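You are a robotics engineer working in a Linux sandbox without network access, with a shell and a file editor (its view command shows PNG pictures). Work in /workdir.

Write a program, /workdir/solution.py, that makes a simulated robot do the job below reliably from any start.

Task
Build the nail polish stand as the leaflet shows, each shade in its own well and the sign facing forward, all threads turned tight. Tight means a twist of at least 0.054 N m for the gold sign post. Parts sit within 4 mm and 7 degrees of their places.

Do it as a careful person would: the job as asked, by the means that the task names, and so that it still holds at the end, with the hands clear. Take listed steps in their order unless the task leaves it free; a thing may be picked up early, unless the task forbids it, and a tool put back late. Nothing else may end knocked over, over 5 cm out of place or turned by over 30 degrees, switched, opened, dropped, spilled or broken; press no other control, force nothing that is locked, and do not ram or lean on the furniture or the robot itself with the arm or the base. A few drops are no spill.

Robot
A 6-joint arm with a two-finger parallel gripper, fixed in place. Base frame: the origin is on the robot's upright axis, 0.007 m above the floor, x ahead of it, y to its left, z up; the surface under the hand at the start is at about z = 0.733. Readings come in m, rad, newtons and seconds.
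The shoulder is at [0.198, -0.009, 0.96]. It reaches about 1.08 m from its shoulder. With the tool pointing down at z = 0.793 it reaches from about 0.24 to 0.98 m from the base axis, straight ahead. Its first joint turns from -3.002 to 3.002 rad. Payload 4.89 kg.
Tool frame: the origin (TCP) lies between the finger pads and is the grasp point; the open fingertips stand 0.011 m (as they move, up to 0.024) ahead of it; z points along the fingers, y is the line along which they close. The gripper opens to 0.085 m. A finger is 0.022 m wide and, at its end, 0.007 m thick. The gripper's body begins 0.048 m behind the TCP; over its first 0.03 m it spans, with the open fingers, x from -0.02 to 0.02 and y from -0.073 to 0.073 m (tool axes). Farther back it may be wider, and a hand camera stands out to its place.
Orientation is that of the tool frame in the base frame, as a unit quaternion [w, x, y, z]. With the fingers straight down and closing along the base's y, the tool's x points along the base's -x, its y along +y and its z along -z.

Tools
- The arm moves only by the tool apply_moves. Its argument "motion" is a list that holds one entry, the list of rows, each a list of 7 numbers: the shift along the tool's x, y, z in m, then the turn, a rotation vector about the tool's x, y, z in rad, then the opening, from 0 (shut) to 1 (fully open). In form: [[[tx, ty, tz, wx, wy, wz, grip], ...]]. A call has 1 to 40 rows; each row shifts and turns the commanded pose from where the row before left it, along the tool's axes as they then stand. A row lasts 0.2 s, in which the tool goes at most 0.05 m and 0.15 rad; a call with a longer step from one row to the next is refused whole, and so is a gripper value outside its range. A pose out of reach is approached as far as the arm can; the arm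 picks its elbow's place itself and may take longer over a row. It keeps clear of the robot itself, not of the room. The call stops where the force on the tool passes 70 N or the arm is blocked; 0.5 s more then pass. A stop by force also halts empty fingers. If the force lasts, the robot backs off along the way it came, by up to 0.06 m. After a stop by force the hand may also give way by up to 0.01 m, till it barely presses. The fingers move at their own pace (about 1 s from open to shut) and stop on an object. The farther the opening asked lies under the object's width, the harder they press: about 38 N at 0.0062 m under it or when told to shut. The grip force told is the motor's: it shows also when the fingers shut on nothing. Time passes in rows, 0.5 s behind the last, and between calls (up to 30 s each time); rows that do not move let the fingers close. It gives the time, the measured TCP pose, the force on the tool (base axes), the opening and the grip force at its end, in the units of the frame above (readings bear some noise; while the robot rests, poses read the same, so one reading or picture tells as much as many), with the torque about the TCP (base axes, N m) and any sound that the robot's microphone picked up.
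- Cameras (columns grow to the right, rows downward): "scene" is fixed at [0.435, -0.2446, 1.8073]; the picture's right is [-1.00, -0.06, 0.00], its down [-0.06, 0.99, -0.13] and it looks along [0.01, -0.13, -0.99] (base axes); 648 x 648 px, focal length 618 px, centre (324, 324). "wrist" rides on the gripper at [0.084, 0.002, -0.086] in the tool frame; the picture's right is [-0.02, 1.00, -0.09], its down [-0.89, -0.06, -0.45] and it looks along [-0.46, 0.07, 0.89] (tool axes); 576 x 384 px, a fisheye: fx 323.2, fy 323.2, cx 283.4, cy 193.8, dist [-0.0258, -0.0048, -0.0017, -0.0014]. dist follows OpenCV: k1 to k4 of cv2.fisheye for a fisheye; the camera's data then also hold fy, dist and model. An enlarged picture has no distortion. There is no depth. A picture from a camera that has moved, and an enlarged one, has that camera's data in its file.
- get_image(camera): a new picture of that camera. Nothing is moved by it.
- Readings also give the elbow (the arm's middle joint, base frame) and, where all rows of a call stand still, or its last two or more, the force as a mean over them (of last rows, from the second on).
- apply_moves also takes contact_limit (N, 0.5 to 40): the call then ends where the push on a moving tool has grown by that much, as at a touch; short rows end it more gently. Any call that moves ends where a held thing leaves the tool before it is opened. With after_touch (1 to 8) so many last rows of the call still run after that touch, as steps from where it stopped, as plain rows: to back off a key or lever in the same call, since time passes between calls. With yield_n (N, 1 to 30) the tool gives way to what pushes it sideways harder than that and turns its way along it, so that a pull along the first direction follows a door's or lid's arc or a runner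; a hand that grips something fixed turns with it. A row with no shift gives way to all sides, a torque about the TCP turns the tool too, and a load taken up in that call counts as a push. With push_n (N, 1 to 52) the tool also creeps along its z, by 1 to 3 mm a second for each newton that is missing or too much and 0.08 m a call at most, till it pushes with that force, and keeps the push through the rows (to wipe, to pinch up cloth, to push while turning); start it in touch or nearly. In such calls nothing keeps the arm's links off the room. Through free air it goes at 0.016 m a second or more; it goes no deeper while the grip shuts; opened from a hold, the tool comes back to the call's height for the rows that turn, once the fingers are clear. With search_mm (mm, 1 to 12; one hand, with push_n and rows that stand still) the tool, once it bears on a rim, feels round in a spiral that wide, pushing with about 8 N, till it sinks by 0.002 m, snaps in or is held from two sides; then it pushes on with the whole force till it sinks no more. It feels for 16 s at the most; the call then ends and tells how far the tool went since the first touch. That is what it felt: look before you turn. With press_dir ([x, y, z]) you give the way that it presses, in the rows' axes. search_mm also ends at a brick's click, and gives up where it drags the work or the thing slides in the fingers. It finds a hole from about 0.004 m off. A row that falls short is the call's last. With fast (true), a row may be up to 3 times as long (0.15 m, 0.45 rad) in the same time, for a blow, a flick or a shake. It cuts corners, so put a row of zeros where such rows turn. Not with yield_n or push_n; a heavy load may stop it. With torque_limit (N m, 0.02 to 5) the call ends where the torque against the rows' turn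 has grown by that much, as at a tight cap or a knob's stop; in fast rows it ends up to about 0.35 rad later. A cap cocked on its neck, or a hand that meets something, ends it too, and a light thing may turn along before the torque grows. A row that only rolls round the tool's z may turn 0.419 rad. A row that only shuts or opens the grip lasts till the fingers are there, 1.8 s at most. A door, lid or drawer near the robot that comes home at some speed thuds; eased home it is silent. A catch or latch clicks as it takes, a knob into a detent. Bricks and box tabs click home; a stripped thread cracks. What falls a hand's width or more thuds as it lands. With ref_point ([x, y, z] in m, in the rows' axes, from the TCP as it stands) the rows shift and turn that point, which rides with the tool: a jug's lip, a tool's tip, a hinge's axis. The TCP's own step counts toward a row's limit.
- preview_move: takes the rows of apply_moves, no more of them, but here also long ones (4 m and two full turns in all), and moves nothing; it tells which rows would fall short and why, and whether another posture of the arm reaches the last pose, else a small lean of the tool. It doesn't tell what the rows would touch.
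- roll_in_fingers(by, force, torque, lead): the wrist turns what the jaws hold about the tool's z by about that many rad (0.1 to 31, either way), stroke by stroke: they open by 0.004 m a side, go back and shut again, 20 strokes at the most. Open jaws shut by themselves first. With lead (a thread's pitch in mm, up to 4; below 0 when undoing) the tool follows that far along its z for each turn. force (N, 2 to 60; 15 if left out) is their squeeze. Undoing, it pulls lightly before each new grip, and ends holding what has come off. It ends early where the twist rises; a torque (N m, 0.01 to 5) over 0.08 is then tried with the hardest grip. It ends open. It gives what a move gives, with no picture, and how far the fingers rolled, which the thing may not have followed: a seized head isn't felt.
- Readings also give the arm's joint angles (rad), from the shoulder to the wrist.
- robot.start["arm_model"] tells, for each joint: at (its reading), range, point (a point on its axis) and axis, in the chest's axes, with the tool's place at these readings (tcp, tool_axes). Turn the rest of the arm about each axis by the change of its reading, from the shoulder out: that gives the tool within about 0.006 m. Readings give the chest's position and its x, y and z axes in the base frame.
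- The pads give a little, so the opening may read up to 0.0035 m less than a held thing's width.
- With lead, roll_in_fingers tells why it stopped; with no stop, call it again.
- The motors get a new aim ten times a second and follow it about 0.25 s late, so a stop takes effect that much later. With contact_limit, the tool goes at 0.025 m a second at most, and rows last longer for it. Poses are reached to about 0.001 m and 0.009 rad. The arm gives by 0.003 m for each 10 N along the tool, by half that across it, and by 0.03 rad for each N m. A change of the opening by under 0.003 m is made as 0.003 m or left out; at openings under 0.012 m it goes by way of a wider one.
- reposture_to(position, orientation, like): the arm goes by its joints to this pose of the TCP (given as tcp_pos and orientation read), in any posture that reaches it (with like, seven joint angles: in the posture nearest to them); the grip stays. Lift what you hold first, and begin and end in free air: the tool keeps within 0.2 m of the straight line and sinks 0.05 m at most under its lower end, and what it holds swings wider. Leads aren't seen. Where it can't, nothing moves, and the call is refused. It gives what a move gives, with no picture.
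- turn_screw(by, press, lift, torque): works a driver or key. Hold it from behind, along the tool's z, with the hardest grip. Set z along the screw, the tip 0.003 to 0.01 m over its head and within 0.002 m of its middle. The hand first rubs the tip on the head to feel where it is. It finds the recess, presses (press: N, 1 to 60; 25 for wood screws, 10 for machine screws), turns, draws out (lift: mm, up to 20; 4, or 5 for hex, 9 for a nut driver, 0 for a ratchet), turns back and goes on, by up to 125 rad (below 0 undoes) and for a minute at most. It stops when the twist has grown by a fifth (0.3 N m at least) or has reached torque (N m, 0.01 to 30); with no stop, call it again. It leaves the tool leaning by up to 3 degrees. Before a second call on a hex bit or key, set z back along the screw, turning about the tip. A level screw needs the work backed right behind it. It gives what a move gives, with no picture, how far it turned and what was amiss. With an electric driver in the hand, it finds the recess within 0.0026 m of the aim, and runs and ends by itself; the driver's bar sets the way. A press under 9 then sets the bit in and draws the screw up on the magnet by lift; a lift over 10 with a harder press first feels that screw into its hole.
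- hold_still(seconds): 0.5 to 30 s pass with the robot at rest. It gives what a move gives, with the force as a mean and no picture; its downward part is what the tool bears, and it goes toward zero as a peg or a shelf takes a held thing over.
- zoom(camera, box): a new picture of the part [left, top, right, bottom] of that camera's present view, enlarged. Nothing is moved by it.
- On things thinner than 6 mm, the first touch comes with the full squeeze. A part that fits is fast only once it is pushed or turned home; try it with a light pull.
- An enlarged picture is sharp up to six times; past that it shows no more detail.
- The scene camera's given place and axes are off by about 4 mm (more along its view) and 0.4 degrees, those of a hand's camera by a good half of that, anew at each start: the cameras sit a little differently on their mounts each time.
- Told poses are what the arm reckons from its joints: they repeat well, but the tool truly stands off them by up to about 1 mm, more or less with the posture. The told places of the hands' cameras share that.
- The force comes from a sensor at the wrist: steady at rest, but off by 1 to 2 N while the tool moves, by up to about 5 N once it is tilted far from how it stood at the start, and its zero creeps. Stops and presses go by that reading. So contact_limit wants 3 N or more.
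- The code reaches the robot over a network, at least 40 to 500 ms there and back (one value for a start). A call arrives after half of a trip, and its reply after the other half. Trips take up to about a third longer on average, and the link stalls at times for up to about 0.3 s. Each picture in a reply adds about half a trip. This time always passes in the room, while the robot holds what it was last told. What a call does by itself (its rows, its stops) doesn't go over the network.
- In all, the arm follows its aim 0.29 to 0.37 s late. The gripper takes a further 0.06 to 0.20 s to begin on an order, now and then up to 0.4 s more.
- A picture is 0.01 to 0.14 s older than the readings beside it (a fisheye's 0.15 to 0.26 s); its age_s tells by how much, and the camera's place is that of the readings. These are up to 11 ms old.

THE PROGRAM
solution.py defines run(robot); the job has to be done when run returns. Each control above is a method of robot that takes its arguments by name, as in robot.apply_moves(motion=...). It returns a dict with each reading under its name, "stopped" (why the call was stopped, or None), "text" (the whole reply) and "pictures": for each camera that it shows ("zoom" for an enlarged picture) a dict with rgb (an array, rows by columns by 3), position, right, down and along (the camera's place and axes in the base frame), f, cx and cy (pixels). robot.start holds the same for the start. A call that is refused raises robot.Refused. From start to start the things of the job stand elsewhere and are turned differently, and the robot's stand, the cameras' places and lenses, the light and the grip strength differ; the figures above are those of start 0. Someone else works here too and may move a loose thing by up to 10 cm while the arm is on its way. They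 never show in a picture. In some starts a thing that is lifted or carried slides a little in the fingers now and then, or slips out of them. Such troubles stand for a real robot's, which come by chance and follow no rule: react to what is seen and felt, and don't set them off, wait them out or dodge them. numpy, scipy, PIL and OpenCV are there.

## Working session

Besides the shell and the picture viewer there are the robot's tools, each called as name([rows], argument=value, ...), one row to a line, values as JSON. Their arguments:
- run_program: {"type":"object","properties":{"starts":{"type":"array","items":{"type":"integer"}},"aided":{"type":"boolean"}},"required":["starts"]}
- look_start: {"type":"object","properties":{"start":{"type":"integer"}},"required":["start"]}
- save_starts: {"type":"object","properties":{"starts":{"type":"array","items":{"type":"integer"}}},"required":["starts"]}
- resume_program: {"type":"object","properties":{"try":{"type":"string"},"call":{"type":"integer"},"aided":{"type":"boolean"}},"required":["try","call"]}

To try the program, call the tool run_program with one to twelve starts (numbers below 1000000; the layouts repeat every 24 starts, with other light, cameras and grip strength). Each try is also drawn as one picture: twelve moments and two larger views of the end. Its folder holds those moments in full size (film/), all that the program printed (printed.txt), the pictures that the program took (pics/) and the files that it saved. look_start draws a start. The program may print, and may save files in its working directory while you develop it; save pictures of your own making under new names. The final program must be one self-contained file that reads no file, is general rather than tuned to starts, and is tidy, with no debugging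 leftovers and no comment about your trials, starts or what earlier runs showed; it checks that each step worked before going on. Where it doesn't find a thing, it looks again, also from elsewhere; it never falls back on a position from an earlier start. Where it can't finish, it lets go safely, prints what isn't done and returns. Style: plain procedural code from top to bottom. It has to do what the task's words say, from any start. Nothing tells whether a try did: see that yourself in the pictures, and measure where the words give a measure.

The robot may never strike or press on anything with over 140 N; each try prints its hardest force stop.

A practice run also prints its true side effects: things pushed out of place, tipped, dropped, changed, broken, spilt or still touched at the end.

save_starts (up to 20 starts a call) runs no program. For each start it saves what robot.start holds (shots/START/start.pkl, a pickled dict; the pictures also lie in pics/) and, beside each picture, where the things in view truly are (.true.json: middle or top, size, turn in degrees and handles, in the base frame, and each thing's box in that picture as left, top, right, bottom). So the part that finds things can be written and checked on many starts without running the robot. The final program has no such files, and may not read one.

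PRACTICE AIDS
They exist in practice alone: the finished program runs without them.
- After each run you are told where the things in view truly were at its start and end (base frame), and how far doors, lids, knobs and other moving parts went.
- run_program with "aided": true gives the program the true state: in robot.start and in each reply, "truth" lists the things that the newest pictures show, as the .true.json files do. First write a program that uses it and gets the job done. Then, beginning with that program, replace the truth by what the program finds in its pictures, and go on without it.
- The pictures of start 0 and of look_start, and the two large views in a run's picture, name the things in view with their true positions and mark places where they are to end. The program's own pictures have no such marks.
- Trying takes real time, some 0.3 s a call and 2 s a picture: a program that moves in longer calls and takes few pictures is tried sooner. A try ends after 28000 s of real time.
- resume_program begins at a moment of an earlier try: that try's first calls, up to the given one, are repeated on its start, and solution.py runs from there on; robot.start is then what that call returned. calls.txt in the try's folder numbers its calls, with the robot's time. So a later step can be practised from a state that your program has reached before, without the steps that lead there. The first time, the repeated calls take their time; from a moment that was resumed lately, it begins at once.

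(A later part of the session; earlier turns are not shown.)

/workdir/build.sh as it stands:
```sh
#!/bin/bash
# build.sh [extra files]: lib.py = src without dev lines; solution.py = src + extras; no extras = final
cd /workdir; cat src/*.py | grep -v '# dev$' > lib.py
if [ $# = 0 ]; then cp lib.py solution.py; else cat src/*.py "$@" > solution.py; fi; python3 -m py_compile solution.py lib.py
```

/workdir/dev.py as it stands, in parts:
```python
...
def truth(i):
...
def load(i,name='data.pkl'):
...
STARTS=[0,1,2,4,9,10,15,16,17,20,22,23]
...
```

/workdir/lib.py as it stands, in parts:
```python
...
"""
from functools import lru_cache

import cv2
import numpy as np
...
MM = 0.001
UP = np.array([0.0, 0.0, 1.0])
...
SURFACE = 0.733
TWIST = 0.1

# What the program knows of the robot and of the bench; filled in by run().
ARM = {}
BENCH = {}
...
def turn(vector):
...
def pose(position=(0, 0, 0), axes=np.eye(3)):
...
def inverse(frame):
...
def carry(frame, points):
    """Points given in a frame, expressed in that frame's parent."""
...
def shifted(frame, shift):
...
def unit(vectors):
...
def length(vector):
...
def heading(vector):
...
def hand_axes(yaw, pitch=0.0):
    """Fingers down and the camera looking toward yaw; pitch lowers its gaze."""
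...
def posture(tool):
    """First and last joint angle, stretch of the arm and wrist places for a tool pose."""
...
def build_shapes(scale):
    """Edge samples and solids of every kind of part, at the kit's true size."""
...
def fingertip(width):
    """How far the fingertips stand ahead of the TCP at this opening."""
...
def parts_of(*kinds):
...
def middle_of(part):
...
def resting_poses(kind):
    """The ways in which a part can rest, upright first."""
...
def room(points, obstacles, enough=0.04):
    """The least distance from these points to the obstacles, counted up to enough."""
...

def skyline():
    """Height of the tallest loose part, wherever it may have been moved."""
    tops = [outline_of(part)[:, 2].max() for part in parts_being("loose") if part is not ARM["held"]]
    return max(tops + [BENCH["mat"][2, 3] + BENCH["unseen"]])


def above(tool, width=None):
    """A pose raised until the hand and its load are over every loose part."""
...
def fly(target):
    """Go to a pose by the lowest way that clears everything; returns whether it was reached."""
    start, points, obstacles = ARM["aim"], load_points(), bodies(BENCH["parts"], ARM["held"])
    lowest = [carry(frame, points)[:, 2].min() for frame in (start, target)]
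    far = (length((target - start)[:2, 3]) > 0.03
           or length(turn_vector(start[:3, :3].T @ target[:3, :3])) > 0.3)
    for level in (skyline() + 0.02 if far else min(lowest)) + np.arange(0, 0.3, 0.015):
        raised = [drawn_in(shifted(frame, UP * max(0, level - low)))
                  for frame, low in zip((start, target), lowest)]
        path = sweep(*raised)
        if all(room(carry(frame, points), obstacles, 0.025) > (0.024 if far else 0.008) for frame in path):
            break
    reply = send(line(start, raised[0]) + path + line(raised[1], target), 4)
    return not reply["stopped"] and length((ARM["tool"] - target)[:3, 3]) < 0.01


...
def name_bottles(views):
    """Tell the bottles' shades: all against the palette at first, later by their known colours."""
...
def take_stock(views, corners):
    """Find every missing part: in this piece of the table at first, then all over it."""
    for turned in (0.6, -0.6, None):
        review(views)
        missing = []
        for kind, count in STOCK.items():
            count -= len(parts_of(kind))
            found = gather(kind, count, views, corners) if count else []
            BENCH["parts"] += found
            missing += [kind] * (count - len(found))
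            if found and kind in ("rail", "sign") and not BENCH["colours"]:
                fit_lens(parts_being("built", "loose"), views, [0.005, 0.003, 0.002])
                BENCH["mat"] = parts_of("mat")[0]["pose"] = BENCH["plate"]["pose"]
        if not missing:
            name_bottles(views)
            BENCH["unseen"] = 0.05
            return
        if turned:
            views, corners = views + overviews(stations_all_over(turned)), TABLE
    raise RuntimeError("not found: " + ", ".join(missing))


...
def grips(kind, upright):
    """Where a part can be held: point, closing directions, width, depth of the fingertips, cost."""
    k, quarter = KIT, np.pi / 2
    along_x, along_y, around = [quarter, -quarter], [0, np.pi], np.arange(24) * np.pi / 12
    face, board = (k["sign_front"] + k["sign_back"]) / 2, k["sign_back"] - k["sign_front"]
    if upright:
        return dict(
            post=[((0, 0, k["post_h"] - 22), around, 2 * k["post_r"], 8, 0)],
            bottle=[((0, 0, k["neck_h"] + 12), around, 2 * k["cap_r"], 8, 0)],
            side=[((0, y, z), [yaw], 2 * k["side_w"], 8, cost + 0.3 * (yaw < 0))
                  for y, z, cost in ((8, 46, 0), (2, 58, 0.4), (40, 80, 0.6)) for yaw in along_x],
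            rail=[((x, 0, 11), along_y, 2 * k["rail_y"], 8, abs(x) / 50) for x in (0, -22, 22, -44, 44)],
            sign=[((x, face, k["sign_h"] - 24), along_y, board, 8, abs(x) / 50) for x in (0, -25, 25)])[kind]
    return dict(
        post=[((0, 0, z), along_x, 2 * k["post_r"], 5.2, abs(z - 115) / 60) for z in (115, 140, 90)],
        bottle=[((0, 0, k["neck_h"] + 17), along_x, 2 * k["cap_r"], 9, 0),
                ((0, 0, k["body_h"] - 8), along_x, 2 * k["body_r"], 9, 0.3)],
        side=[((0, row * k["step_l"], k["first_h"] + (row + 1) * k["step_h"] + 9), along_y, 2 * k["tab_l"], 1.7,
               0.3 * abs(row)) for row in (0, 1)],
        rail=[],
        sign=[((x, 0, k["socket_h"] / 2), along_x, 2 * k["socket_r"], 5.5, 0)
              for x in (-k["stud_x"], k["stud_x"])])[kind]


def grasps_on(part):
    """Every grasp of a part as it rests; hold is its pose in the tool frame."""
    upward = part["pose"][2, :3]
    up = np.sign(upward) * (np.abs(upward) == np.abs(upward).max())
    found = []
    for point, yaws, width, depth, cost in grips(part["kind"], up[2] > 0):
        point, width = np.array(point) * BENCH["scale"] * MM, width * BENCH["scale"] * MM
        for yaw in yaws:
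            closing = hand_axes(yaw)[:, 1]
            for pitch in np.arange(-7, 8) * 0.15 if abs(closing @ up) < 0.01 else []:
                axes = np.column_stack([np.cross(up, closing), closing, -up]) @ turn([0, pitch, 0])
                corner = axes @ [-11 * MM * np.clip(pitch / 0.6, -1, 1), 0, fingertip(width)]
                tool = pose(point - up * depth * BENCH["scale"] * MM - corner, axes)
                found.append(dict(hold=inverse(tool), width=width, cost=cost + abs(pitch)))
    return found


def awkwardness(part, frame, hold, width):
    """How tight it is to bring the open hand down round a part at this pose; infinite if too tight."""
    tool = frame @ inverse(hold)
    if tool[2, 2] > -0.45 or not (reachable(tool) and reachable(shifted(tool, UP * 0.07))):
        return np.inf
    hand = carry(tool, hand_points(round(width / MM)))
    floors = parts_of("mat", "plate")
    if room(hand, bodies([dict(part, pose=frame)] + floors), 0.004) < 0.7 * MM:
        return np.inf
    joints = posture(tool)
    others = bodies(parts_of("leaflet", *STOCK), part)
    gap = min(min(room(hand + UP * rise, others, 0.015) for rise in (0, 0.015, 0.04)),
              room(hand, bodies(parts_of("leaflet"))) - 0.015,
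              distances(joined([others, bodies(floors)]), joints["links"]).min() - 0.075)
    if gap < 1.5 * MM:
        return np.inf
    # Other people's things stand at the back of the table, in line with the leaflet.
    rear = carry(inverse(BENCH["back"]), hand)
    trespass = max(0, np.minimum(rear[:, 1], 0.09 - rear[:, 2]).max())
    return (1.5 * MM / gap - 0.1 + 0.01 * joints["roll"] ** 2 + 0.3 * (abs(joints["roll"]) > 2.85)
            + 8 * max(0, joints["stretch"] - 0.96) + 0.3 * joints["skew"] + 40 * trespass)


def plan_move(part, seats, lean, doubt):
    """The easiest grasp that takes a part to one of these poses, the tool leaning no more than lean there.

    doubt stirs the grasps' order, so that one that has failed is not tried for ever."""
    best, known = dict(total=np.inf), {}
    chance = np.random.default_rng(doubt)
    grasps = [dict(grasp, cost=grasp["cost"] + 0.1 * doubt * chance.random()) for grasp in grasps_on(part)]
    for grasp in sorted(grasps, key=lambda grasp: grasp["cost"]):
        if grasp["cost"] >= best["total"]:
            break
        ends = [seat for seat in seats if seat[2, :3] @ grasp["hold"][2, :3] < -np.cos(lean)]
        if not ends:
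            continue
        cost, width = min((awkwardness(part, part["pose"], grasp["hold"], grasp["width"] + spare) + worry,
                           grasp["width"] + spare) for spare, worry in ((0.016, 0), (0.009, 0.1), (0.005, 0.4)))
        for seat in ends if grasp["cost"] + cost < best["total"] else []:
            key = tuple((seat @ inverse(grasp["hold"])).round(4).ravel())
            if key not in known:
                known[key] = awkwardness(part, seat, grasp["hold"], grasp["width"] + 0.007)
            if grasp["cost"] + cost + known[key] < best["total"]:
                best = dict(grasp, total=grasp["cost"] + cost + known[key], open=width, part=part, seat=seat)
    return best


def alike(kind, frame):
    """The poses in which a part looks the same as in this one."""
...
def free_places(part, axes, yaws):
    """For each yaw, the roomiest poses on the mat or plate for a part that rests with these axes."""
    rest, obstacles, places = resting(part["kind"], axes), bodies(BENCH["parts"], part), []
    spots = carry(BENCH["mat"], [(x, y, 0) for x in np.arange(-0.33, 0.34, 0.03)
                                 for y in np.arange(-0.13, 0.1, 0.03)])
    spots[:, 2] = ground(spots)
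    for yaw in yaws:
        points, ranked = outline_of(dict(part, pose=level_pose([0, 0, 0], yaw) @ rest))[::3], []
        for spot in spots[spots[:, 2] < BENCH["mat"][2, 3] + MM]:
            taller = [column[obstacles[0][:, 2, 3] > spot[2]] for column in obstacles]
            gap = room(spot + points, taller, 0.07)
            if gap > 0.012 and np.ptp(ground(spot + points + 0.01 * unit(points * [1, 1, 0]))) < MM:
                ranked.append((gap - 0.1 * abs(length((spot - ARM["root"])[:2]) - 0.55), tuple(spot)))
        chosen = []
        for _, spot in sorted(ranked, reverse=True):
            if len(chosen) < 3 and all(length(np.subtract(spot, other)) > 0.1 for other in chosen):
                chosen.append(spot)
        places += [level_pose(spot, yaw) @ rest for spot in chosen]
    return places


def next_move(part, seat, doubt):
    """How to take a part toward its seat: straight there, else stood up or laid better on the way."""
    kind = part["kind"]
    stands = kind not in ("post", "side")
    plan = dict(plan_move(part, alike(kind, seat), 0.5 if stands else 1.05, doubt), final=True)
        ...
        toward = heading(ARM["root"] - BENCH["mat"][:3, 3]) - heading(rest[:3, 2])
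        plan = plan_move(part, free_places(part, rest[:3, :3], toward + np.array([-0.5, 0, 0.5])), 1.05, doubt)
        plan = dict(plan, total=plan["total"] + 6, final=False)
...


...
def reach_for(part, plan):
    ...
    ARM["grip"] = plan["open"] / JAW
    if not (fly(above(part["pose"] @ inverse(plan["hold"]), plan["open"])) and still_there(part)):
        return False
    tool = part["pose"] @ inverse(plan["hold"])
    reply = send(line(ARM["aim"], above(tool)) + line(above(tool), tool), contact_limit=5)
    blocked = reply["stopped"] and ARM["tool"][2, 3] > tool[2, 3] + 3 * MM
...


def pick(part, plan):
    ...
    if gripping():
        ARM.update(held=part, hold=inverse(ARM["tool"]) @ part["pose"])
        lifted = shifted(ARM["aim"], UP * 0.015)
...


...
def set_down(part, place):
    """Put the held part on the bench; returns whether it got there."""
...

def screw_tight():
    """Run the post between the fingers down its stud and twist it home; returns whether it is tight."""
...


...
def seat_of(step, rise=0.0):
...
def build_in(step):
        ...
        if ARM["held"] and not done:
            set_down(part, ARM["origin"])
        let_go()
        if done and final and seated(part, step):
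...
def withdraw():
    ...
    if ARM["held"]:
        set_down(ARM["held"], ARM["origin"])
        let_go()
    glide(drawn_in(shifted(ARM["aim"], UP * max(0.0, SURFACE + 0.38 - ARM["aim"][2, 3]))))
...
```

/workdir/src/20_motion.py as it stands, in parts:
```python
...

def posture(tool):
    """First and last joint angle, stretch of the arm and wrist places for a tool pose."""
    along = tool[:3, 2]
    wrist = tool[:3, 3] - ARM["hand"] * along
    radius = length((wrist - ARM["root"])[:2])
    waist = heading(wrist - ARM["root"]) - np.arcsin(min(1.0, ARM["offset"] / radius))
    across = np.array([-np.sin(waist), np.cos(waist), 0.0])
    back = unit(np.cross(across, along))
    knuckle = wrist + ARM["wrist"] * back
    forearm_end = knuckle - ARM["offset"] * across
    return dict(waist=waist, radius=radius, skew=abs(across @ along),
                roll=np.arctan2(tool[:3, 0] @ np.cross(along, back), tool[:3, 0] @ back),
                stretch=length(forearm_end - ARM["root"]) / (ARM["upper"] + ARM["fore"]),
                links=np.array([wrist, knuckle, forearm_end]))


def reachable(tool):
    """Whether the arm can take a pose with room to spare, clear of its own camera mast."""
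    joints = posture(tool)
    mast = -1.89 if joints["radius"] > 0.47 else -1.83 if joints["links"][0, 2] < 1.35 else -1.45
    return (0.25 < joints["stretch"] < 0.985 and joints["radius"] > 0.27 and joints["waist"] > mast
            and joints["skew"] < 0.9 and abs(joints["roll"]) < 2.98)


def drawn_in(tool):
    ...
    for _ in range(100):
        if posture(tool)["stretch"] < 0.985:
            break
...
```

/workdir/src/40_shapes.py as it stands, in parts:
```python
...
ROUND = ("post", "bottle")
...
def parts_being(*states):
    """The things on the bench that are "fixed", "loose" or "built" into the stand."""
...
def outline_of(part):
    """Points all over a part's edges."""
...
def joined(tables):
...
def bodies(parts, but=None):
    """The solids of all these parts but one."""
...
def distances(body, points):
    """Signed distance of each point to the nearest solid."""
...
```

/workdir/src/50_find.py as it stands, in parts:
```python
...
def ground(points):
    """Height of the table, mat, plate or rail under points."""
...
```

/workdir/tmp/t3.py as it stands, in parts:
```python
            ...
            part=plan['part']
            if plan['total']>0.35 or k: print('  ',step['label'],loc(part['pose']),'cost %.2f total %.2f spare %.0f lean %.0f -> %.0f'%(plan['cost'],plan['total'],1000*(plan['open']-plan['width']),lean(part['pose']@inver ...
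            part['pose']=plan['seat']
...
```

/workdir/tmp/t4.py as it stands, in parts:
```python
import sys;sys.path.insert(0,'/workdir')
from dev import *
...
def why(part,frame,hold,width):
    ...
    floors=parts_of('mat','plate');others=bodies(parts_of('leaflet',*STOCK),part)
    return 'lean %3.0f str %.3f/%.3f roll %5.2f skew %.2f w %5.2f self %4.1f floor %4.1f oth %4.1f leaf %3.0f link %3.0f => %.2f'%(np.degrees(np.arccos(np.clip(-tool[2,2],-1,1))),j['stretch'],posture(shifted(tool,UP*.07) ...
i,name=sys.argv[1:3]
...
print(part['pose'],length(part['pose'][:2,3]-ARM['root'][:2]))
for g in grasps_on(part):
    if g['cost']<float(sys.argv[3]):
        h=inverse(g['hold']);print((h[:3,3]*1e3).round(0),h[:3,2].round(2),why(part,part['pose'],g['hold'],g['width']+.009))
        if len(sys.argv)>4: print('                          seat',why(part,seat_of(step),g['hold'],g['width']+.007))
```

```bash
cd /workdir && export OMP_NUM_THREADS=1 OPENBLAS_NUM_THREADS=1 && cat > ed.py <<'EOF'
import os,glob;os.chdir('/workdir')
def sub(a,b):
    hits=[p for p in sorted(glob.glob('src/*.py')) if a in open(p).read()]
    assert len(hits)==1 and open(hits[0]).read().count(a)==1,(hits,a)
    s=open(hits[0]).read();open(hits[0],'w').write(s.replace(a,b))
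def fn(name,text):
    import re
    for p in sorted(glob.glob('src/*.py')):
        s=open(p).read();m=re.search(r'^def %s\(.*?(?=\n\n\n|\n*\Z)'%name,s,re.S|re.M)
        if m: open(p,'w').write(s[:m.start()]+text.strip('\n')+s[m.end():]);return
    raise KeyError(name)
EOF
python3 - <<'EOF'
from ed import *
fn('grasps_on','''
def grasps_on(part):
    """Every grasp of a part as it rests, with its pose in the tool frame before and after closing.

    A standing sign that is far off can be taken askew: it tips into line as the jaws shut."""
    upward, metres = part["pose"][2, :3], BENCH["scale"] * MM
    up = np.sign(upward) * (np.abs(upward) == np.abs(upward).max())
    tips = np.arange(-5, 6) * 0.15 if part["kind"] == "sign" and up[2] > 0 else [0.0]
    found = []
    for point, yaws, width, depth, cost in grips(part["kind"], up[2] > 0):
        point, width = np.array(point) * metres, width * metres
        closings = [hand_axes(yaw)[:, 1] for yaw in yaws if abs(hand_axes(yaw)[:, 1] @ up) < 0.01]
        for closing, pitch, tip in product(closings, np.arange(-7, 8) * 0.15, tips):
            axes = np.column_stack([np.cross(up, closing), closing, -up]) @ turn([0, pitch, 0])
            corner, nose = [axes @ [-11 * MM * share, 0, fingertip(width)]
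                            for share in (np.sign(pitch), np.clip(pitch / 0.6, -1, 1))]
            hold = inverse(pose(point - nose - up * (depth * metres + up @ (corner - nose)), axes))
            pivot = point + 8 * MM * up
            found.append(dict(hold=hold, take=hold @ pose(pivot, turn([tip, 0, 0])) @ pose(-pivot),
                              width=width, across=width + 0.04 * abs(tip),
                              cost=cost + abs(pitch) + 2 * abs(tip) + 0.5 * (tip != 0)))
    return found
''')
sub('from functools import lru_cache\n','from functools import lru_cache\nfrom itertools import product\n')
sub('''        cost, width = min((awkwardness(part, part["pose"], grasp["hold"], grasp["width"] + spare) + worry,
                           grasp["width"] + spare) for''','''        cost, width = min((awkwardness(part, part["pose"], grasp["take"], grasp["across"] + spare) + worry,
                           grasp["across"] + spare) for''')
sub('sign=[((x, 0, k["socket_h"] / 2), along_x','sign=[((x, 0, k["socket_h"] - 6), along_x')
sub('toward + np.array([-0.5, 0, 0.5])','toward + np.arange(-3, 4) * 0.4')
sub('''fly(above(part["pose"] @ inverse(plan["hold"]), plan["open"]))''','''fly(above(part["pose"] @ inverse(plan["take"]), plan["open"]))''')
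sub('''    tool = part["pose"] @ inverse(plan["hold"])
''','''    tool = part["pose"] @ inverse(plan["take"])
''')
sub('''hold=inverse(ARM["tool"]) @ part["pose"])''','''hold=inverse(ARM["tool"]) @ part["pose"] @ inverse(plan["take"]) @ plan["hold"])''')
sub('''def screw_tight():''','''def put_back():
    """Set the held part down where it came from, or else upright in a free place."""
    part = ARM["held"]
    for place in [ARM["origin"]] + free_places(part, np.eye(3), np.arange(6) * np.pi / 3):
        if ARM["held"] and awkwardness(part, place, ARM["hold"], ARM["span"] + 0.007) < np.inf:
            if set_down(part, place):
                break


def screw_tight():''')
sub('''            set_down(part, ARM["origin"])
''','''            put_back()
''')
sub('''        set_down(ARM["held"], ARM["origin"])
''','''        put_back()
''')
EOF
sed -i "s/why(part,part\['pose'\],g\['hold'\],g\['width'\]+.009)/why(part,part['pose'],g['take'],g['across']+.009)/" tmp/t4.py; sed -i "s/lean(part\['pose'\]@inverse(plan\['hold'\]))/lean(part['pose']@inverse(plan['take']))/" tmp/t3.py
./build.sh exp/hook.py; python3 tmp/t3.py 1 16 17 23; python3 -c "
from dev import *
import lib
from lib import *
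for i in STARTS:
    a,b=pickle.load(open(f'data/bench{i}.pkl','rb'));ARM.update(a);BENCH.update(b);build_shapes(BENCH['scale'])
    E=[]
    for t in truth(i):
        if 'polish' in t['name']:
            p=[p for p in parts_of('bottle') if p['name'].split()[0]==t['name'].split()[0]][0]
            E.append(np.r_[carry(inverse(BENCH['mat']),middle_of(p))[:2],(middle_of(p)-t['centre'])*1000])
            if i==1: print(t['name'],E[-1].round(2))
    E=np.array(E);print(i,E[:,2:].mean(0).round(1),E[:,2:].std(0).round(1))
print(posture(pose([.98,0,.793],hand_axes(0)))['stretch'])
"
```

```text
== 1
   left side [213.  46. -15.] cost 0.15 total 0.40 spare 16 lean 9 -> 9  0.1s
orange bottle NO PLAN
   sign [-210.  158.  -20.] cost 1.10 total 1.23 spare 28 lean 9 -> 0  0.1s
3s
== 16
   blue bottle [-358.   37.  -16.] cost 0.45 total 0.60 spare 16 lean 26 -> 26  0.2s
   sign [-269.  115.  -14.] cost 1.25 total 1.57 spare 28 lean 19 -> 9  0.1s
2s
== 17
   blue bottle [-366.   17.  -16.] cost 0.30 total 0.40 spare 16 lean 17 -> 17  0.1s
   sign [-51. 147. -16.] cost 0.15 total 6.32 spare 16 lean 9 -> 9 (array([303., -73.,  -4.]), array([0., 1., 0.])) 0.6s
   sign [303. -73.  -4.] cost 0.00 total 6.03 spare 16 lean 0 -> 0 (array([303., -73.,  -4.]), array([0., 1., 0.])) 0.5s
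   sign [303. -73.  -4.] cost 0.00 total 6.03 spare 16 lean 0 -> 0 (array([303., -73.,  -4.]), array([0., 1., 0.])) 0.5s
   sign [303. -73.  -4.] cost 0.00 total 6.03 spare 16 lean 0 -> 0 (array([303., -73.,  -4.]), array([0., 1., 0.])) 0.5s
   sign [303. -73.  -4.] cost 0.00 total 6.03 spare 16 lean 0 -> 0 (array([303., -73.,  -4.]), array([0., 1., 0.])) 0.5s
5s
== 23
   middle rail [ 250. -150.  -15.] cost 0.00 total 0.47 spare 9 lean 0 -> 0  0.1s
   sign [  5. 171.  -8.] cost 0.00 total 6.03 spare 16 lean 4 -> 0 (array([275., -78.,  -4.]), array([0., 1., 0.])) 0.5s
   sign [275. -78.  -4.] cost 0.00 total 6.02 spare 16 lean 0 -> 0 (array([275., -78.,  -4.]), array([0., 1., 0.])) 0.5s
   sign [275. -78.  -4.] cost 0.00 total 6.02 spare 16 lean 0 -> 0 (array([275., -78.,  -4.]), array([0., 1., 0.])) 0.5s
   sign [275. -78.  -4.] cost 0.00 total 6.02 spare 16 lean 0 -> 0 (array([275., -78.,  -4.]), array([0., 1., 0.])) 0.5s
   sign [275. -78.  -4.] cost 0.00 total 6.02 spare 16 lean 0 -> 0 (array([275., -78.,  -4.]), array([0., 1., 0.])) 0.5s
5s
0 [ 0.2 -0.   0.3] [0.3 0.2 0.7]
red nail polish [-0.32 -0.07 -0.62  0.24 -1.82]
orange nail polish [-0.43  0.01 -0.36 -0.45 -1.92]
yellow nail polish [-0.03 -0.2  -0.7  -0.1   0.22]
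pink nail polish [-0.28  0.   -0.3  -0.36 -0.53]
green nail polish [ 0.1  -0.15 -0.64 -0.22 -1.33]
teal nail polish [-0.35 -0.13 -0.62 -0.15 -1.95]
blue nail polish [-0.01 -0.11 -0.6   0.31 -1.15]
purple nail polish [-0.07 -0.16 -0.99  0.24 -1.55]
white nail polish [ 0.08 -0.17 -0.07 -0.12 -0.16]
grey nail polish [-0.13 -0.15 -0.49 -0.29 -1.18]
brown nail polish [-0.22 -0.17 -0.61  0.16 -1.61]
1 [-0.5 -0.1 -1.2] [0.2 0.3 0.7]
2 [ 0.2  0.2 -0.2] [0.3 0.3 0.5]
4 [-1.3 -0.6 -0.6] [0.4 0.5 0.9]
9 [ 0.4 -0.1 -0.2] [0.3 0.2 0.5]
10 [-0.3  0.4  0.8] [0.3 0.3 0.6]
15 [ 0.2 -0.8 -0.2] [0.2 0.2 0.3]
16 [ 0.9 -0.3  0. ] [0.3 0.2 0.3]
17 [-0.5 -0.7 -1.1] [0.3 0.3 0.3]
20 [-0.1 -0.5  0.1] [0.3 0.3 0.3]
22 [-0.6 -0.2 -0.2] [0.4 0.3 0.4]
23 [-0.4  0.7 -0.5] [0.2 0.3 0.5]
0.9957941235390164
```

```bash
cd /workdir && export OMP_NUM_THREADS=1 OPENBLAS_NUM_THREADS=1 && python3 - <<'EOF'
from ed import *
sub('''        if not missing:
            name_bottles(views)
''','''        if not missing:
            for part in parts_being("loose"):
                sunk = ground(middle_of(part)[None])[0] - outline_of(part)[:, 2].min()
                part["pose"] = shifted(part["pose"], UP * sunk * (abs(sunk) < 2.5 * MM))
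            name_bottles(views)
''')
EOF
./build.sh exp/hook.py; cat > tmp/t5.py <<'EOF'
import sys;sys.argv=['','17','sign','0']
exec(open('/workdir/tmp/t4.py').read())
plan=next_move(part,seat_of(step),0);part['pose']=plan['seat']
P=free_places(part,np.eye(3),np.arange(12)*np.pi/6);print(len(P))
for g in grasps_on(part):
    h=inverse(g['hold'])
    if h[2,2]<-.5 and h[0,3]>0:
        print((h[:3,3]*1e3).round(0),h[:3,2].round(2),why(part,part['pose'],g['take'],g['across']+.009))
        for p in P[::9]: print('      ',why(part,p,g['hold'],g['width']+.007))
EOF
python3 tmp/t5.py | head -30; python3 tmp/t4.py 1 "orange bottle" 1.2 | grep "str 0.9"
```

```text
[[ 0.9988 -0.     -0.0497  0.5188]
 [-0.0497  0.     -0.9988 -0.7512]
 [ 0.      1.      0.      0.7548]
 [ 0.      0.      0.      1.    ]] 0.8804105328363498
36
[59. 16. 35.] [ 0.   -0.5  -0.87] lean  60 str 0.737/0.744 roll -2.52 skew 0.71 w -1.98 self  1.9 floor -10.5 oth 40.0 leaf  40 link 161 => inf
       lean  30 str 0.361/0.368 roll -3.05 skew 0.05 w -1.47 self  1.9 floor  8.5 oth 40.0 leaf  40 link 208 => inf
       lean  30 str 0.663/0.670 roll  2.21 skew 0.42 w -1.00 self  1.9 floor  8.5 oth 40.0 leaf  40 link 151 => 0.17
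       lean  30 str 0.675/0.694 roll -0.11 skew 0.06 w -1.69 self  1.9 floor  8.5 oth 40.0 leaf  40 link 237 => 0.02
       lean  30 str 1.026/1.037 roll -0.74 skew 0.36 w -0.81 self  1.9 floor  8.5 oth 40.0 leaf  40 link 159 => inf
[59. 18. 32.] [ 0.   -0.62 -0.78] lean  52 str 0.712/0.722 roll -2.38 skew 0.66 w -1.95 self  2.0 floor  6.6 oth 40.0 leaf  40 link 193 => inf
       lean  38 str 0.338/0.334 roll -3.05 skew 0.07 w -1.46 self  1.9 floor  5.7 oth 40.0 leaf  40 link 172 => inf
       lean  38 str 0.639/0.641 roll  2.21 skew 0.54 w -1.04 self  1.9 floor  5.7 oth 34.5 leaf  40 link 143 => 0.21
       lean  38 str 0.723/0.739 roll -0.09 skew 0.07 w -1.69 self  1.9 floor  5.7 oth 40.0 leaf  40 link 210 => 0.02
       lean  38 str 1.063/1.073 roll -0.67 skew 0.44 w -0.79 self  1.9 floor  5.7 oth 40.0 leaf  40 link 178 => inf
[59. 20. 28.] [ 0.   -0.73 -0.68] lean  43 str 0.692/0.704 roll -2.26 skew 0.58 w -1.91 self  2.0 floor  6.6 oth 40.0 leaf  40 link 221 => inf
       lean  47 str 0.329/0.313 roll -3.06 skew 0.09 w -1.45 self  1.9 floor  3.3 oth 40.0 leaf  40 link 132 => inf
       lean  47 str 0.623/0.619 roll  2.23 skew 0.65 w -1.08 self  1.9 floor  3.3 oth 21.4 leaf  40 link 122 => 0.24
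       lean  47 str 0.768/0.781 roll -0.08 skew 0.08 w -1.68 self  1.9 floor  3.3 oth 40.0 leaf  40 link 182 => 0.02
       lean  47 str 1.100/1.108 roll -0.58 skew 0.51 w -0.77 self  1.9 floor  3.3 oth 40.0 leaf  40 link 194 => inf
[59. 21. 24.] [ 0.   -0.83 -0.56] lean  34 str 0.674/0.689 roll -2.16 skew 0.50 w -1.87 self  2.0 floor  6.6 oth 40.0 leaf  40 link 244 => 0.20
       lean  56 str 0.337/0.308 roll -3.07 skew 0.11 w -1.44 self  1.9 floor  1.2 oth 40.0 leaf  40 link  91 => inf
       lean  56 str 0.618/0.607 roll  2.28 skew 0.74 w -1.12 self  1.9 floor  1.2 oth  7.3 leaf  40 link 104 => 0.38
       lean  56 str 0.809/0.819 roll -0.06 skew 0.09 w -1.68 self  1.9 floor  1.2 oth 40.0 leaf  40 link 150 => 0.03
       lean  56 str 1.136/1.142 roll -0.48 skew 0.56 w -0.75 self  1.9 floor  1.2 oth 40.0 leaf  40 link 166 => inf
[59. 21. 24.] [ 0.   -0.83 -0.56] lean  34 str 0.674/0.689 roll  0.99 skew 0.50 w -1.87 self  2.0 floor  6.6 oth 40.0 leaf  40 link 244 => 0.16
       lean  56 str 0.337/0.308 roll  0.08 skew 0.11 w -1.44 self  1.9 floor -5.2 oth 40.0 leaf  40 link  91 => inf
       lean  56 str 0.618/0.607 roll -0.86 skew 0.74 w -1.12 self  1.9 floor -5.8 oth  7.3 leaf  40 link 104 => inf
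       lean  56 str 0.809/0.819 roll  3.08 skew 0.09 w -1.68 self  1.9 floor -5.8 oth 40.0 leaf  40 link 150 => inf
       lean  56 str 1.136/1.142 roll  2.66 skew 0.56 w -0.75 self  1.9 floor -5.8 oth 40.0 leaf  40 link 166 => inf
[-0. 18. 49.] [ 0.   -0.83  0.56] lean  34 str 0.993/0.994 roll  2.52 skew 0.37 w -0.87 self  4.6 floor  1.3 oth 40.0 leaf  40 link  82 => inf
[-0. 17. 45.] [ 0.   -0.73  0.68] lean  43 str 0.970/0.967 roll  2.55 skew 0.46 w -0.90 self  4.7 floor  1.3 oth 33.7 leaf  40 link  38 => inf
[-0. 15. 41.] [ 0.   -0.62  0.78] lean  52 str 0.956/0.949 roll  2.60 skew 0.54 w -0.92 self  3.4 floor  1.2 oth 23.5 leaf  40 link  -2 => inf
[-0. 13. 38.] [ 0.   -0.5   0.87] lean  60 str 0.954/0.942 roll  2.68 skew 0.61 w -0.94 self  0.9 floor  1.2 oth 11.5 leaf  40 link   3 => inf
[ 0. 13. 38.] [ 0.   -0.5   0.87] lean  60 str 0.954/0.942 roll -0.46 skew 0.61 w -0.94 self  0.9 floor -23.1 oth -2.8 leaf  40 link   3 => inf
[ 0. 15. 41.] [ 0.   -0.62  0.78] lean  52 str 0.956/0.949 roll -0.54 skew 0.54 w -0.92 self  3.4 floor -5.1 oth -5.6 leaf  40 link  -2 => inf
[ 0. 17. 45.] [ 0.   -0.73  0.68] lean  43 str 0.970/0.967 roll -0.59 skew 0.46 w -0.90 self  4.7 floor  1.3 oth  3.8 leaf  40 link  38 => inf
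[ 0. 18. 49.] [ 0.   -0.83  0.56] lean  34 str 0.993/0.994 roll -0.63 skew 0.37 w -0.87 self  4.6 floor  1.3 oth 12.3 leaf  40 link  82 => inf
[-0. 18. 19.] [ 0.   -0.9   0.43] lean  26 str 0.988/0.991 roll  2.47 skew 0.29 w -0.87 self  4.7 floor  1.7 oth 40.0 leaf  40 link  93 => inf
[-0. 18. 18.] [ 0.   -0.83  0.56] lean  34 str 0.960/0.961 roll  2.49 skew 0.38 w -0.89 self  4.7 floor  1.6 oth 23.5 leaf  40 link  55 => inf
[-0. 17. 14.] [ 0.   -0.73  0.68] lean  43 str 0.937/0.934 roll  2.53 skew 0.47 w -0.92 self  4.7 floor  1.6 oth  2.6 leaf  40 link  25 => inf
[ 0. 17. 14.] [ 0.   -0.73  0.68] lean  43 str 0.937/0.934 roll -0.62 skew 0.47 w -0.92 self  4.7 floor  1.6 oth -5.7 leaf  40 link  25 => inf
[ 0. 18. 18.] [ 0.   -0.83  0.56] lean  34 str 0.960/0.961 roll -0.65 skew 0.38 w -0.89 self  4.7 floor  1.6 oth  0.0 leaf  40 link  55 => inf
[ 0. 18. 19.] [ 0.   -0.9   0.43] lean  26 str 0.988/0.991 roll -0.67 skew 0.29 w -0.87 self  4.7 floor  1.7 oth  9.2 leaf  40 link  93 => inf
```

```bash
cd /workdir && export OMP_NUM_THREADS=1 OPENBLAS_NUM_THREADS=1 && python3 - <<'EOF'
from ed import *
fn('posture','''
def posture(tool):
    """First and last joint angle, stretch of the arm and its joints' places for a tool pose."""
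    along = tool[:3, 2]
    wrist = tool[:3, 3] - ARM["hand"] * along
    radius = length((wrist - ARM["root"])[:2])
    waist = heading(wrist - ARM["root"]) - np.arcsin(min(1.0, ARM["offset"] / radius))
    across = np.array([-np.sin(waist), np.cos(waist), 0.0])
    back = unit(np.cross(across, along))
    knuckle = wrist + ARM["wrist"] * back
    chord = knuckle - ARM["offset"] * across - ARM["root"]
    share = 0.5 + (ARM["upper"] ** 2 - ARM["fore"] ** 2) / (2 * chord @ chord)
    bend = np.sqrt(max(0.0, ARM["upper"] ** 2 - share ** 2 * chord @ chord))
    elbow = ARM["root"] + share * chord + bend * np.cross(unit(chord), across)
    return dict(waist=waist, radius=radius, skew=abs(across @ along),
                roll=np.arctan2(tool[:3, 0] @ np.cross(along, back), tool[:3, 0] @ back),
                stretch=length(chord) / (ARM["upper"] + ARM["fore"]),
                places=np.array([wrist, knuckle, ARM["root"] + chord, elbow]))
''')
fn('reachable','''
def reachable(tool):
    """Whether the arm can take a pose with room to spare, clear of its own camera mast."""
    joints = posture(tool)
    mast = -1.89 if joints["radius"] > 0.47 else -1.83 if joints["places"][0, 2] < 1.35 else -1.45
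    return (0.25 < joints["stretch"] < STRETCH and joints["radius"] > 0.27 and joints["waist"] > mast
            and joints["skew"] < 0.9 and abs(joints["roll"]) < 2.98)
''')
sub('if posture(tool)["stretch"] < 0.985:','if posture(tool)["stretch"] < STRETCH:')
sub('TWIST = 0.1\n','STRETCH = 0.99\nTWIST = 0.1\n')
sub('''def skyline():''','''def arm_room(tool, obstacles):
    """How far the wrist and the forearm stay from the obstacles at a tool pose."""
    places = posture(tool)["places"]
    tubes = np.linspace([carry(tool, [0, 0, -0.2]), *places[:-1]], places, 14).reshape(-1, 3)
    return min(room(places[:3], obstacles, 0.1) - 0.068, room(tubes, obstacles, 0.08) - 0.047)


def skyline():''')
sub('''        if all(room(carry(frame, points), obstacles, 0.025) > (0.024 if far else 0.008) for frame in path):''','''        if all(min(room(carry(frame, points), obstacles, 0.025), arm_room(frame, obstacles))
               > (0.024 if far else 0.008) for frame in path):''')
sub('''distances(joined([others, bodies(floors)]), joints["links"]).min() - 0.075)''','''arm_room(tool, joined([others, bodies(floors)])) - 0.005)''')
sub('''                ((0, 0, k["body_h"] - 8), along_x, 2 * k["body_r"], 9, 0.3)],''','''                ((0, 0, k["body_h"] - 8), along_x, 2 * k["body_r"], 9, 0.3),
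                ((0, 0, k["body_h"] / 2), along_x, 2 * k["body_r"], 9, 0.4)],''')
sub('''                ranked.append((gap - 0.1 * abs(length((spot - ARM["root"])[:2]) - 0.55), tuple(spot)))''','''                joints = posture(pose(spot, hand_axes(0)))
                strain = 0.1 * abs(joints["radius"] - 0.55) + 0.1 * max(0, -1.5 - joints["waist"])
                ranked.append((gap - strain, tuple(spot)))''')
sub('len(chosen) < 3 and','len(chosen) < 4 and')
fn('next_move','''
def plan_upright(part, seat, doubt):
    """How to take a part straight to its seat, or else to stand it up in a free place."""
    kind = part["kind"]
    stands = kind not in ("post", "side")
    plan = dict(plan_move(part, alike(kind, seat), 0.5 if stands else 1.05, doubt), final=True)
    if plan["total"] == np.inf and stands:
        places = free_places(part, np.eye(3), [0] if kind in ROUND else np.arange(12) * np.pi / 6)
        plan = plan_move(part, [each for place in places for each in alike(kind, place)], 0.9, doubt)
        plan = dict(plan, total=plan["total"] + 3, final=False)
    return plan


def next_move(part, seat, doubt):
    """How to take a part toward its seat; one that lies badly is first laid down elsewhere."""
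    plan, lying = plan_upright(part, seat, doubt), part["pose"]
    if plan["total"] < np.inf:
        return plan
    rest = max(resting_poses(part["kind"]), key=lambda rest: rest[2, :3] @ lying[2, :3])
    toward = heading(ARM["root"] - BENCH["mat"][:3, 3]) - heading(rest[:3, 2])
    for aside in sorted(np.arange(-6, 7) * 0.45, key=abs):
        for place in free_places(part, rest[:3, :3], [toward + aside]):
            shift = plan_move(part, [place], 1.05, doubt)
            if shift["total"] < np.inf:
                part["pose"] = place
                onward = plan_upright(part, seat, 0)
                part["pose"] = lying
                if onward["total"] < np.inf:
                    return dict(shift, total=shift["total"] + 6, final=False)
    return plan
''')
EOF
sed -i "s/distances(joined(\[others,bodies(floors)\]),j\['links'\]).min()/arm_room(tool,joined([others,bodies(floors)]))/" tmp/t4.py
./build.sh exp/hook.py; python3 tmp/t3.py 0 1 2 4 9 10 15 16 17 20 22 23
```

```text
== 0
   front rail [259. -36. -16.] cost 0.00 total 0.49 spare 9 lean 0 -> 0  0.3s
   middle rail [244. -97. -15.] cost 0.00 total 0.71 spare 5 lean 0 -> 0  0.2s
3s
== 1
   left side [213.  46. -15.] cost 0.15 total 0.40 spare 16 lean 9 -> 9  0.1s
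   orange bottle [-399.   14.  -17.] cost 0.85 total 7.25 spare 16 lean 26 -> 26 (array([187., -44.,  -3.]), array([0., 1., 0.])) 0.4s
   orange bottle [187. -44.  -3.] cost 1.05 total 4.21 spare 16 lean 43 -> 47 (array([330., -40., -15.]), array([0., 0., 1.])) 0.2s
   orange bottle [330. -40. -15.] cost 0.00 total 0.04 spare 16 lean 0 -> 0  0.2s
   sign [-210.  158.  -20.] cost 1.10 total 1.23 spare 28 lean 9 -> 0  0.1s
3s
== 2
   back rail [266. 190. -27.] cost 0.00 total 0.54 spare 16 lean 0 -> 0  0.1s
3s
== 4
   left post [337.  28. -16.] cost 0.30 total 0.41 spare 16 lean 17 -> 17  0.3s
   right post [352.  79. -16.] cost 0.30 total 0.41 spare 16 lean 17 -> 17  0.1s
   left side [231.  82. -16.] cost 0.15 total 0.49 spare 16 lean 9 -> 9  0.1s
   middle rail [248. -89. -15.] cost 0.15 total 0.42 spare 16 lean 9 -> 9  0.1s
   back rail [ 273. -155.  -16.] cost 0.30 total 0.53 spare 16 lean 17 -> 17  0.0s
2s
== 9
   middle rail [268. -98. -16.] cost 0.00 total 0.73 spare 5 lean 0 -> 0  0.2s
3s
== 10
2s
== 15
   back rail [ 245. -147.  -15.] cost 0.89 total 1.17 spare 16 lean 26 -> 26  0.1s
2s
== 16
   blue bottle [-358.   37.  -16.] cost 0.45 total 0.58 spare 16 lean 26 -> 26  0.2s
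   sign [-269.  115.  -14.] cost 1.25 total 1.55 spare 28 lean 19 -> 9  0.1s
2s
== 17
   blue bottle [-366.   17.  -16.] cost 0.30 total 0.40 spare 16 lean 17 -> 17  0.1s
   sign [-51. 147. -16.] cost 0.15 total 6.36 spare 16 lean 9 -> 9 (array([257., -76.,  -4.]), array([0., 1., 0.])) 0.8s
   sign [257. -76.  -4.] cost 0.75 total 3.90 spare 16 lean 43 -> 47 (array([ 270., -128.,  -16.]), array([0., 0., 1.])) 0.4s
   sign [ 270. -128.  -16.] cost 0.00 total 0.04 spare 16 lean 0 -> 0  0.1s
4s
== 20
2s
== 22
   grey bottle [-393.   14.  -28.] cost 0.45 total 0.51 spare 16 lean 26 -> 26  0.1s
   sign [-72. 138. -14.] cost 0.50 total 0.62 spare 16 lean 0 -> 0  0.2s
3s
== 23
   middle rail [ 250. -150.  -15.] cost 0.00 total 0.47 spare 9 lean 0 -> 0  0.1s
   sign [  5. 171.  -8.] cost 0.15 total 6.28 spare 16 lean 6 -> 9 (array([-287.,  -80.,   -4.]), array([0., 1., 0.])) 0.9s
   sign [-287.  -80.   -4.] cost 0.75 total 3.81 spare 16 lean 43 -> 47 (array([ 240., -128.,  -15.]), array([0., 0., 1.])) 0.5s
   sign [ 240. -128.  -15.] cost 0.00 total 0.04 spare 16 lean 0 -> 0  0.1s
4s
```

run_program(starts=[0,4])

```text
start 0: the program crashed; ended at 2 s after 1 calls; force stops 0; side effects: none; picture: runs/019_start0/film.png
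truly, at the start (base frame, m): pink stepped side middle [0.247, -0.529, 0.796], turned -75.0 degrees; pink stepped side middle [0.273, -0.571, 0.796], turned -70.0 degrees; cream bottle rail middle [0.199, -0.35, 0.754], turned 19.0 degrees; cream bottle rail middle [0.207, -0.41, 0.754], turned 20.0 degrees; cream bottle rail middle [0.211, -0.472, 0.754], turned -161.0 degrees; red nail polish middle [0.396, -0.285, 0.781], turned -175.0 degrees; orange nail polish middle [0.844, -0.289, 0.769], turned 8.0 degrees; yellow nail polish middle [0.467, -0.251, 0.781], turned 84.0 degrees; pink nail polish middle [0.693, -0.288, 0.781], turned -172.0 degrees; green nail polish middle [0.847, -0.378, 0.781], turned -120.0 degrees; teal nail polish middle [0.508, -0.277, 0.781], turned 3.0 degrees; blue nail polish middle [0.814, -0.394, 0.781], turned 96.0 degrees; purple nail polish middle [0.338, -0.302, 0.781], turned -162.0 degrees; white nail polish middle [0.755, -0.383, 0.781], turned 161.0 degrees; grey nail polish middle [0.626, -0.214, 0.781], turned 138.0 degrees; brown nail polish middle [0.749, -0.187, 0.781], turned -100.0 degrees
truly, at the end (base frame, m): pink stepped side middle [0.247, -0.529, 0.796], turned -75.0 degrees; pink stepped side middle [0.273, -0.571, 0.796], turned -70.0 degrees; cream bottle rail middle [0.199, -0.35, 0.754], turned 19.0 degrees; cream bottle rail middle [0.207, -0.41, 0.754], turned 20.0 degrees; cream bottle rail middle [0.211, -0.472, 0.754], turned -161.0 degrees; red nail polish middle [0.396, -0.285, 0.781], turned -175.0 degrees; orange nail polish middle [0.844, -0.289, 0.769], turned 8.0 degrees; yellow nail polish middle [0.467, -0.251, 0.781], turned 84.0 degrees; pink nail polish middle [0.693, -0.288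, 0.781], turned -172.0 degrees; green nail polish middle [0.847, -0.378, 0.781], turned -120.0 degrees; teal nail polish middle [0.508, -0.277, 0.781], turned 3.0 degrees; blue nail polish middle [0.814, -0.394, 0.781], turned 96.0 degrees; purple nail polish middle [0.338, -0.302, 0.781], turned -162.0 degrees; white nail polish middle [0.755, -0.383, 0.781], turned 161.0 degrees; grey nail polish middle [0.626, -0.214, 0.781], turned 138.0 degrees; brown nail polish middle [0.749, -0.187, 0.781], turned -100.0 degrees
Traceback (most recent call last):
  File "solution.py", line 1732, in run
    views = find_plate()
  File "solution.py", line 1127, in find_plate
    if look_at(frame[:3, 3], yaw, pitch, 0.36)]
       ~~~~~~~^^^^^^^^^^^^^^^^^^^^^^^^^^^^^^^^
  File "solution.py", line 1076, in look_at
    return fly(tool)
  File "solution.py", line 1055, in fly
    path = sweep(*raised)
  File "solution.py", line 213, in sweep
    wrists.append((joints["links"][0] - ARM["root"])[:2])
                   ~~~~~~^^^^^^^^^
KeyError: 'links'

start 4: the program crashed; ended at 3 s after 1 calls; force stops 0; side effects: none; picture: runs/019_start4/film.png
truly, at the start (base frame, m): pink stepped side middle [0.081, -0.527, 0.811], turned -97.0 degrees; pink stepped side middle [0.071, -0.56, 0.811], turned -106.0 degrees; cream bottle rail middle [0.057, -0.32, 0.769], turned -4.0 degrees; cream bottle rail middle [0.074, -0.388, 0.769], turned 2.0 degrees; cream bottle rail middle [0.05, -0.465, 0.769], turned -8.0 degrees; red nail polish middle [0.415, -0.372, 0.796], turned -91.0 degrees; orange nail polish middle [0.326, -0.328, 0.796], turned 89.0 degrees; yellow nail polish middle [0.674, -0.523, 0.796], turned -4.0 degrees; pink nail polish middle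 [0.689, -0.439, 0.796], turned 85.0 degrees; green nail polish middle [0.607, -0.507, 0.796], turned 45.0 degrees; teal nail polish middle [0.445, -0.35, 0.796], turned 105.0 degrees; blue nail polish middle [0.478, -0.527, 0.796], turned -115.0 degrees; purple nail polish middle [0.545, -0.38, 0.796], turned -109.0 degrees; white nail polish middle [0.452, -0.399, 0.796], turned 63.0 degrees; grey nail polish middle [0.232, -0.347, 0.796], turned 98.0 degrees; brown nail polish middle [0.579, -0.351, 0.796], turned -40.0 degrees
truly, at the end (base frame, m): pink stepped side middle [0.081, -0.527, 0.811], turned -97.0 degrees; pink stepped side middle [0.071, -0.56, 0.811], turned -106.0 degrees; cream bottle rail middle [0.057, -0.32, 0.769], turned -4.0 degrees; cream bottle rail middle [0.074, -0.388, 0.769], turned 2.0 degrees; cream bottle rail middle [0.05, -0.465, 0.769], turned -8.0 degrees; red nail polish middle [0.415, -0.372, 0.796], turned -91.0 degrees; orange nail polish middle [0.326, -0.328, 0.796], turned 89.0 degrees; yellow nail polish middle [0.674, -0.523, 0.796], turned -4.0 degrees; pink nail polish middle [0.689, -0.439, 0.796], turned 85.0 degrees; green nail polish middle [0.607, -0.507, 0.796], turned 45.0 degrees; teal nail polish middle [0.445, -0.35, 0.796], turned 105.0 degrees; blue nail polish middle [0.478, -0.527, 0.796], turned -115.0 degrees; purple nail polish middle [0.545, -0.38, 0.796], turned -109.0 degrees; white nail polish middle [0.452, -0.399, 0.796], turned 63.0 degrees; grey nail polish middle [0.232, -0.347, 0.796], turned 98.0 degrees; brown nail polish middle [0.579, -0.351, 0.796], turned -40.0 degrees
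Traceback (most recent call last):
  File "solution.py", line 1732, in run
    views = find_plate()
  File "solution.py", line 1127, in find_plate
    if look_at(frame[:3, 3], yaw, pitch, 0.36)]
       ~~~~~~~^^^^^^^^^^^^^^^^^^^^^^^^^^^^^^^^
  File "solution.py", line 1076, in look_at
    return fly(tool)
  File "solution.py", line 1055, in fly
    path = sweep(*raised)
  File "solution.py", line 213, in sweep
    wrists.append((joints["links"][0] - ARM["root"])[:2])
                   ~~~~~~^^^^^^^^^
KeyError: 'links'
```

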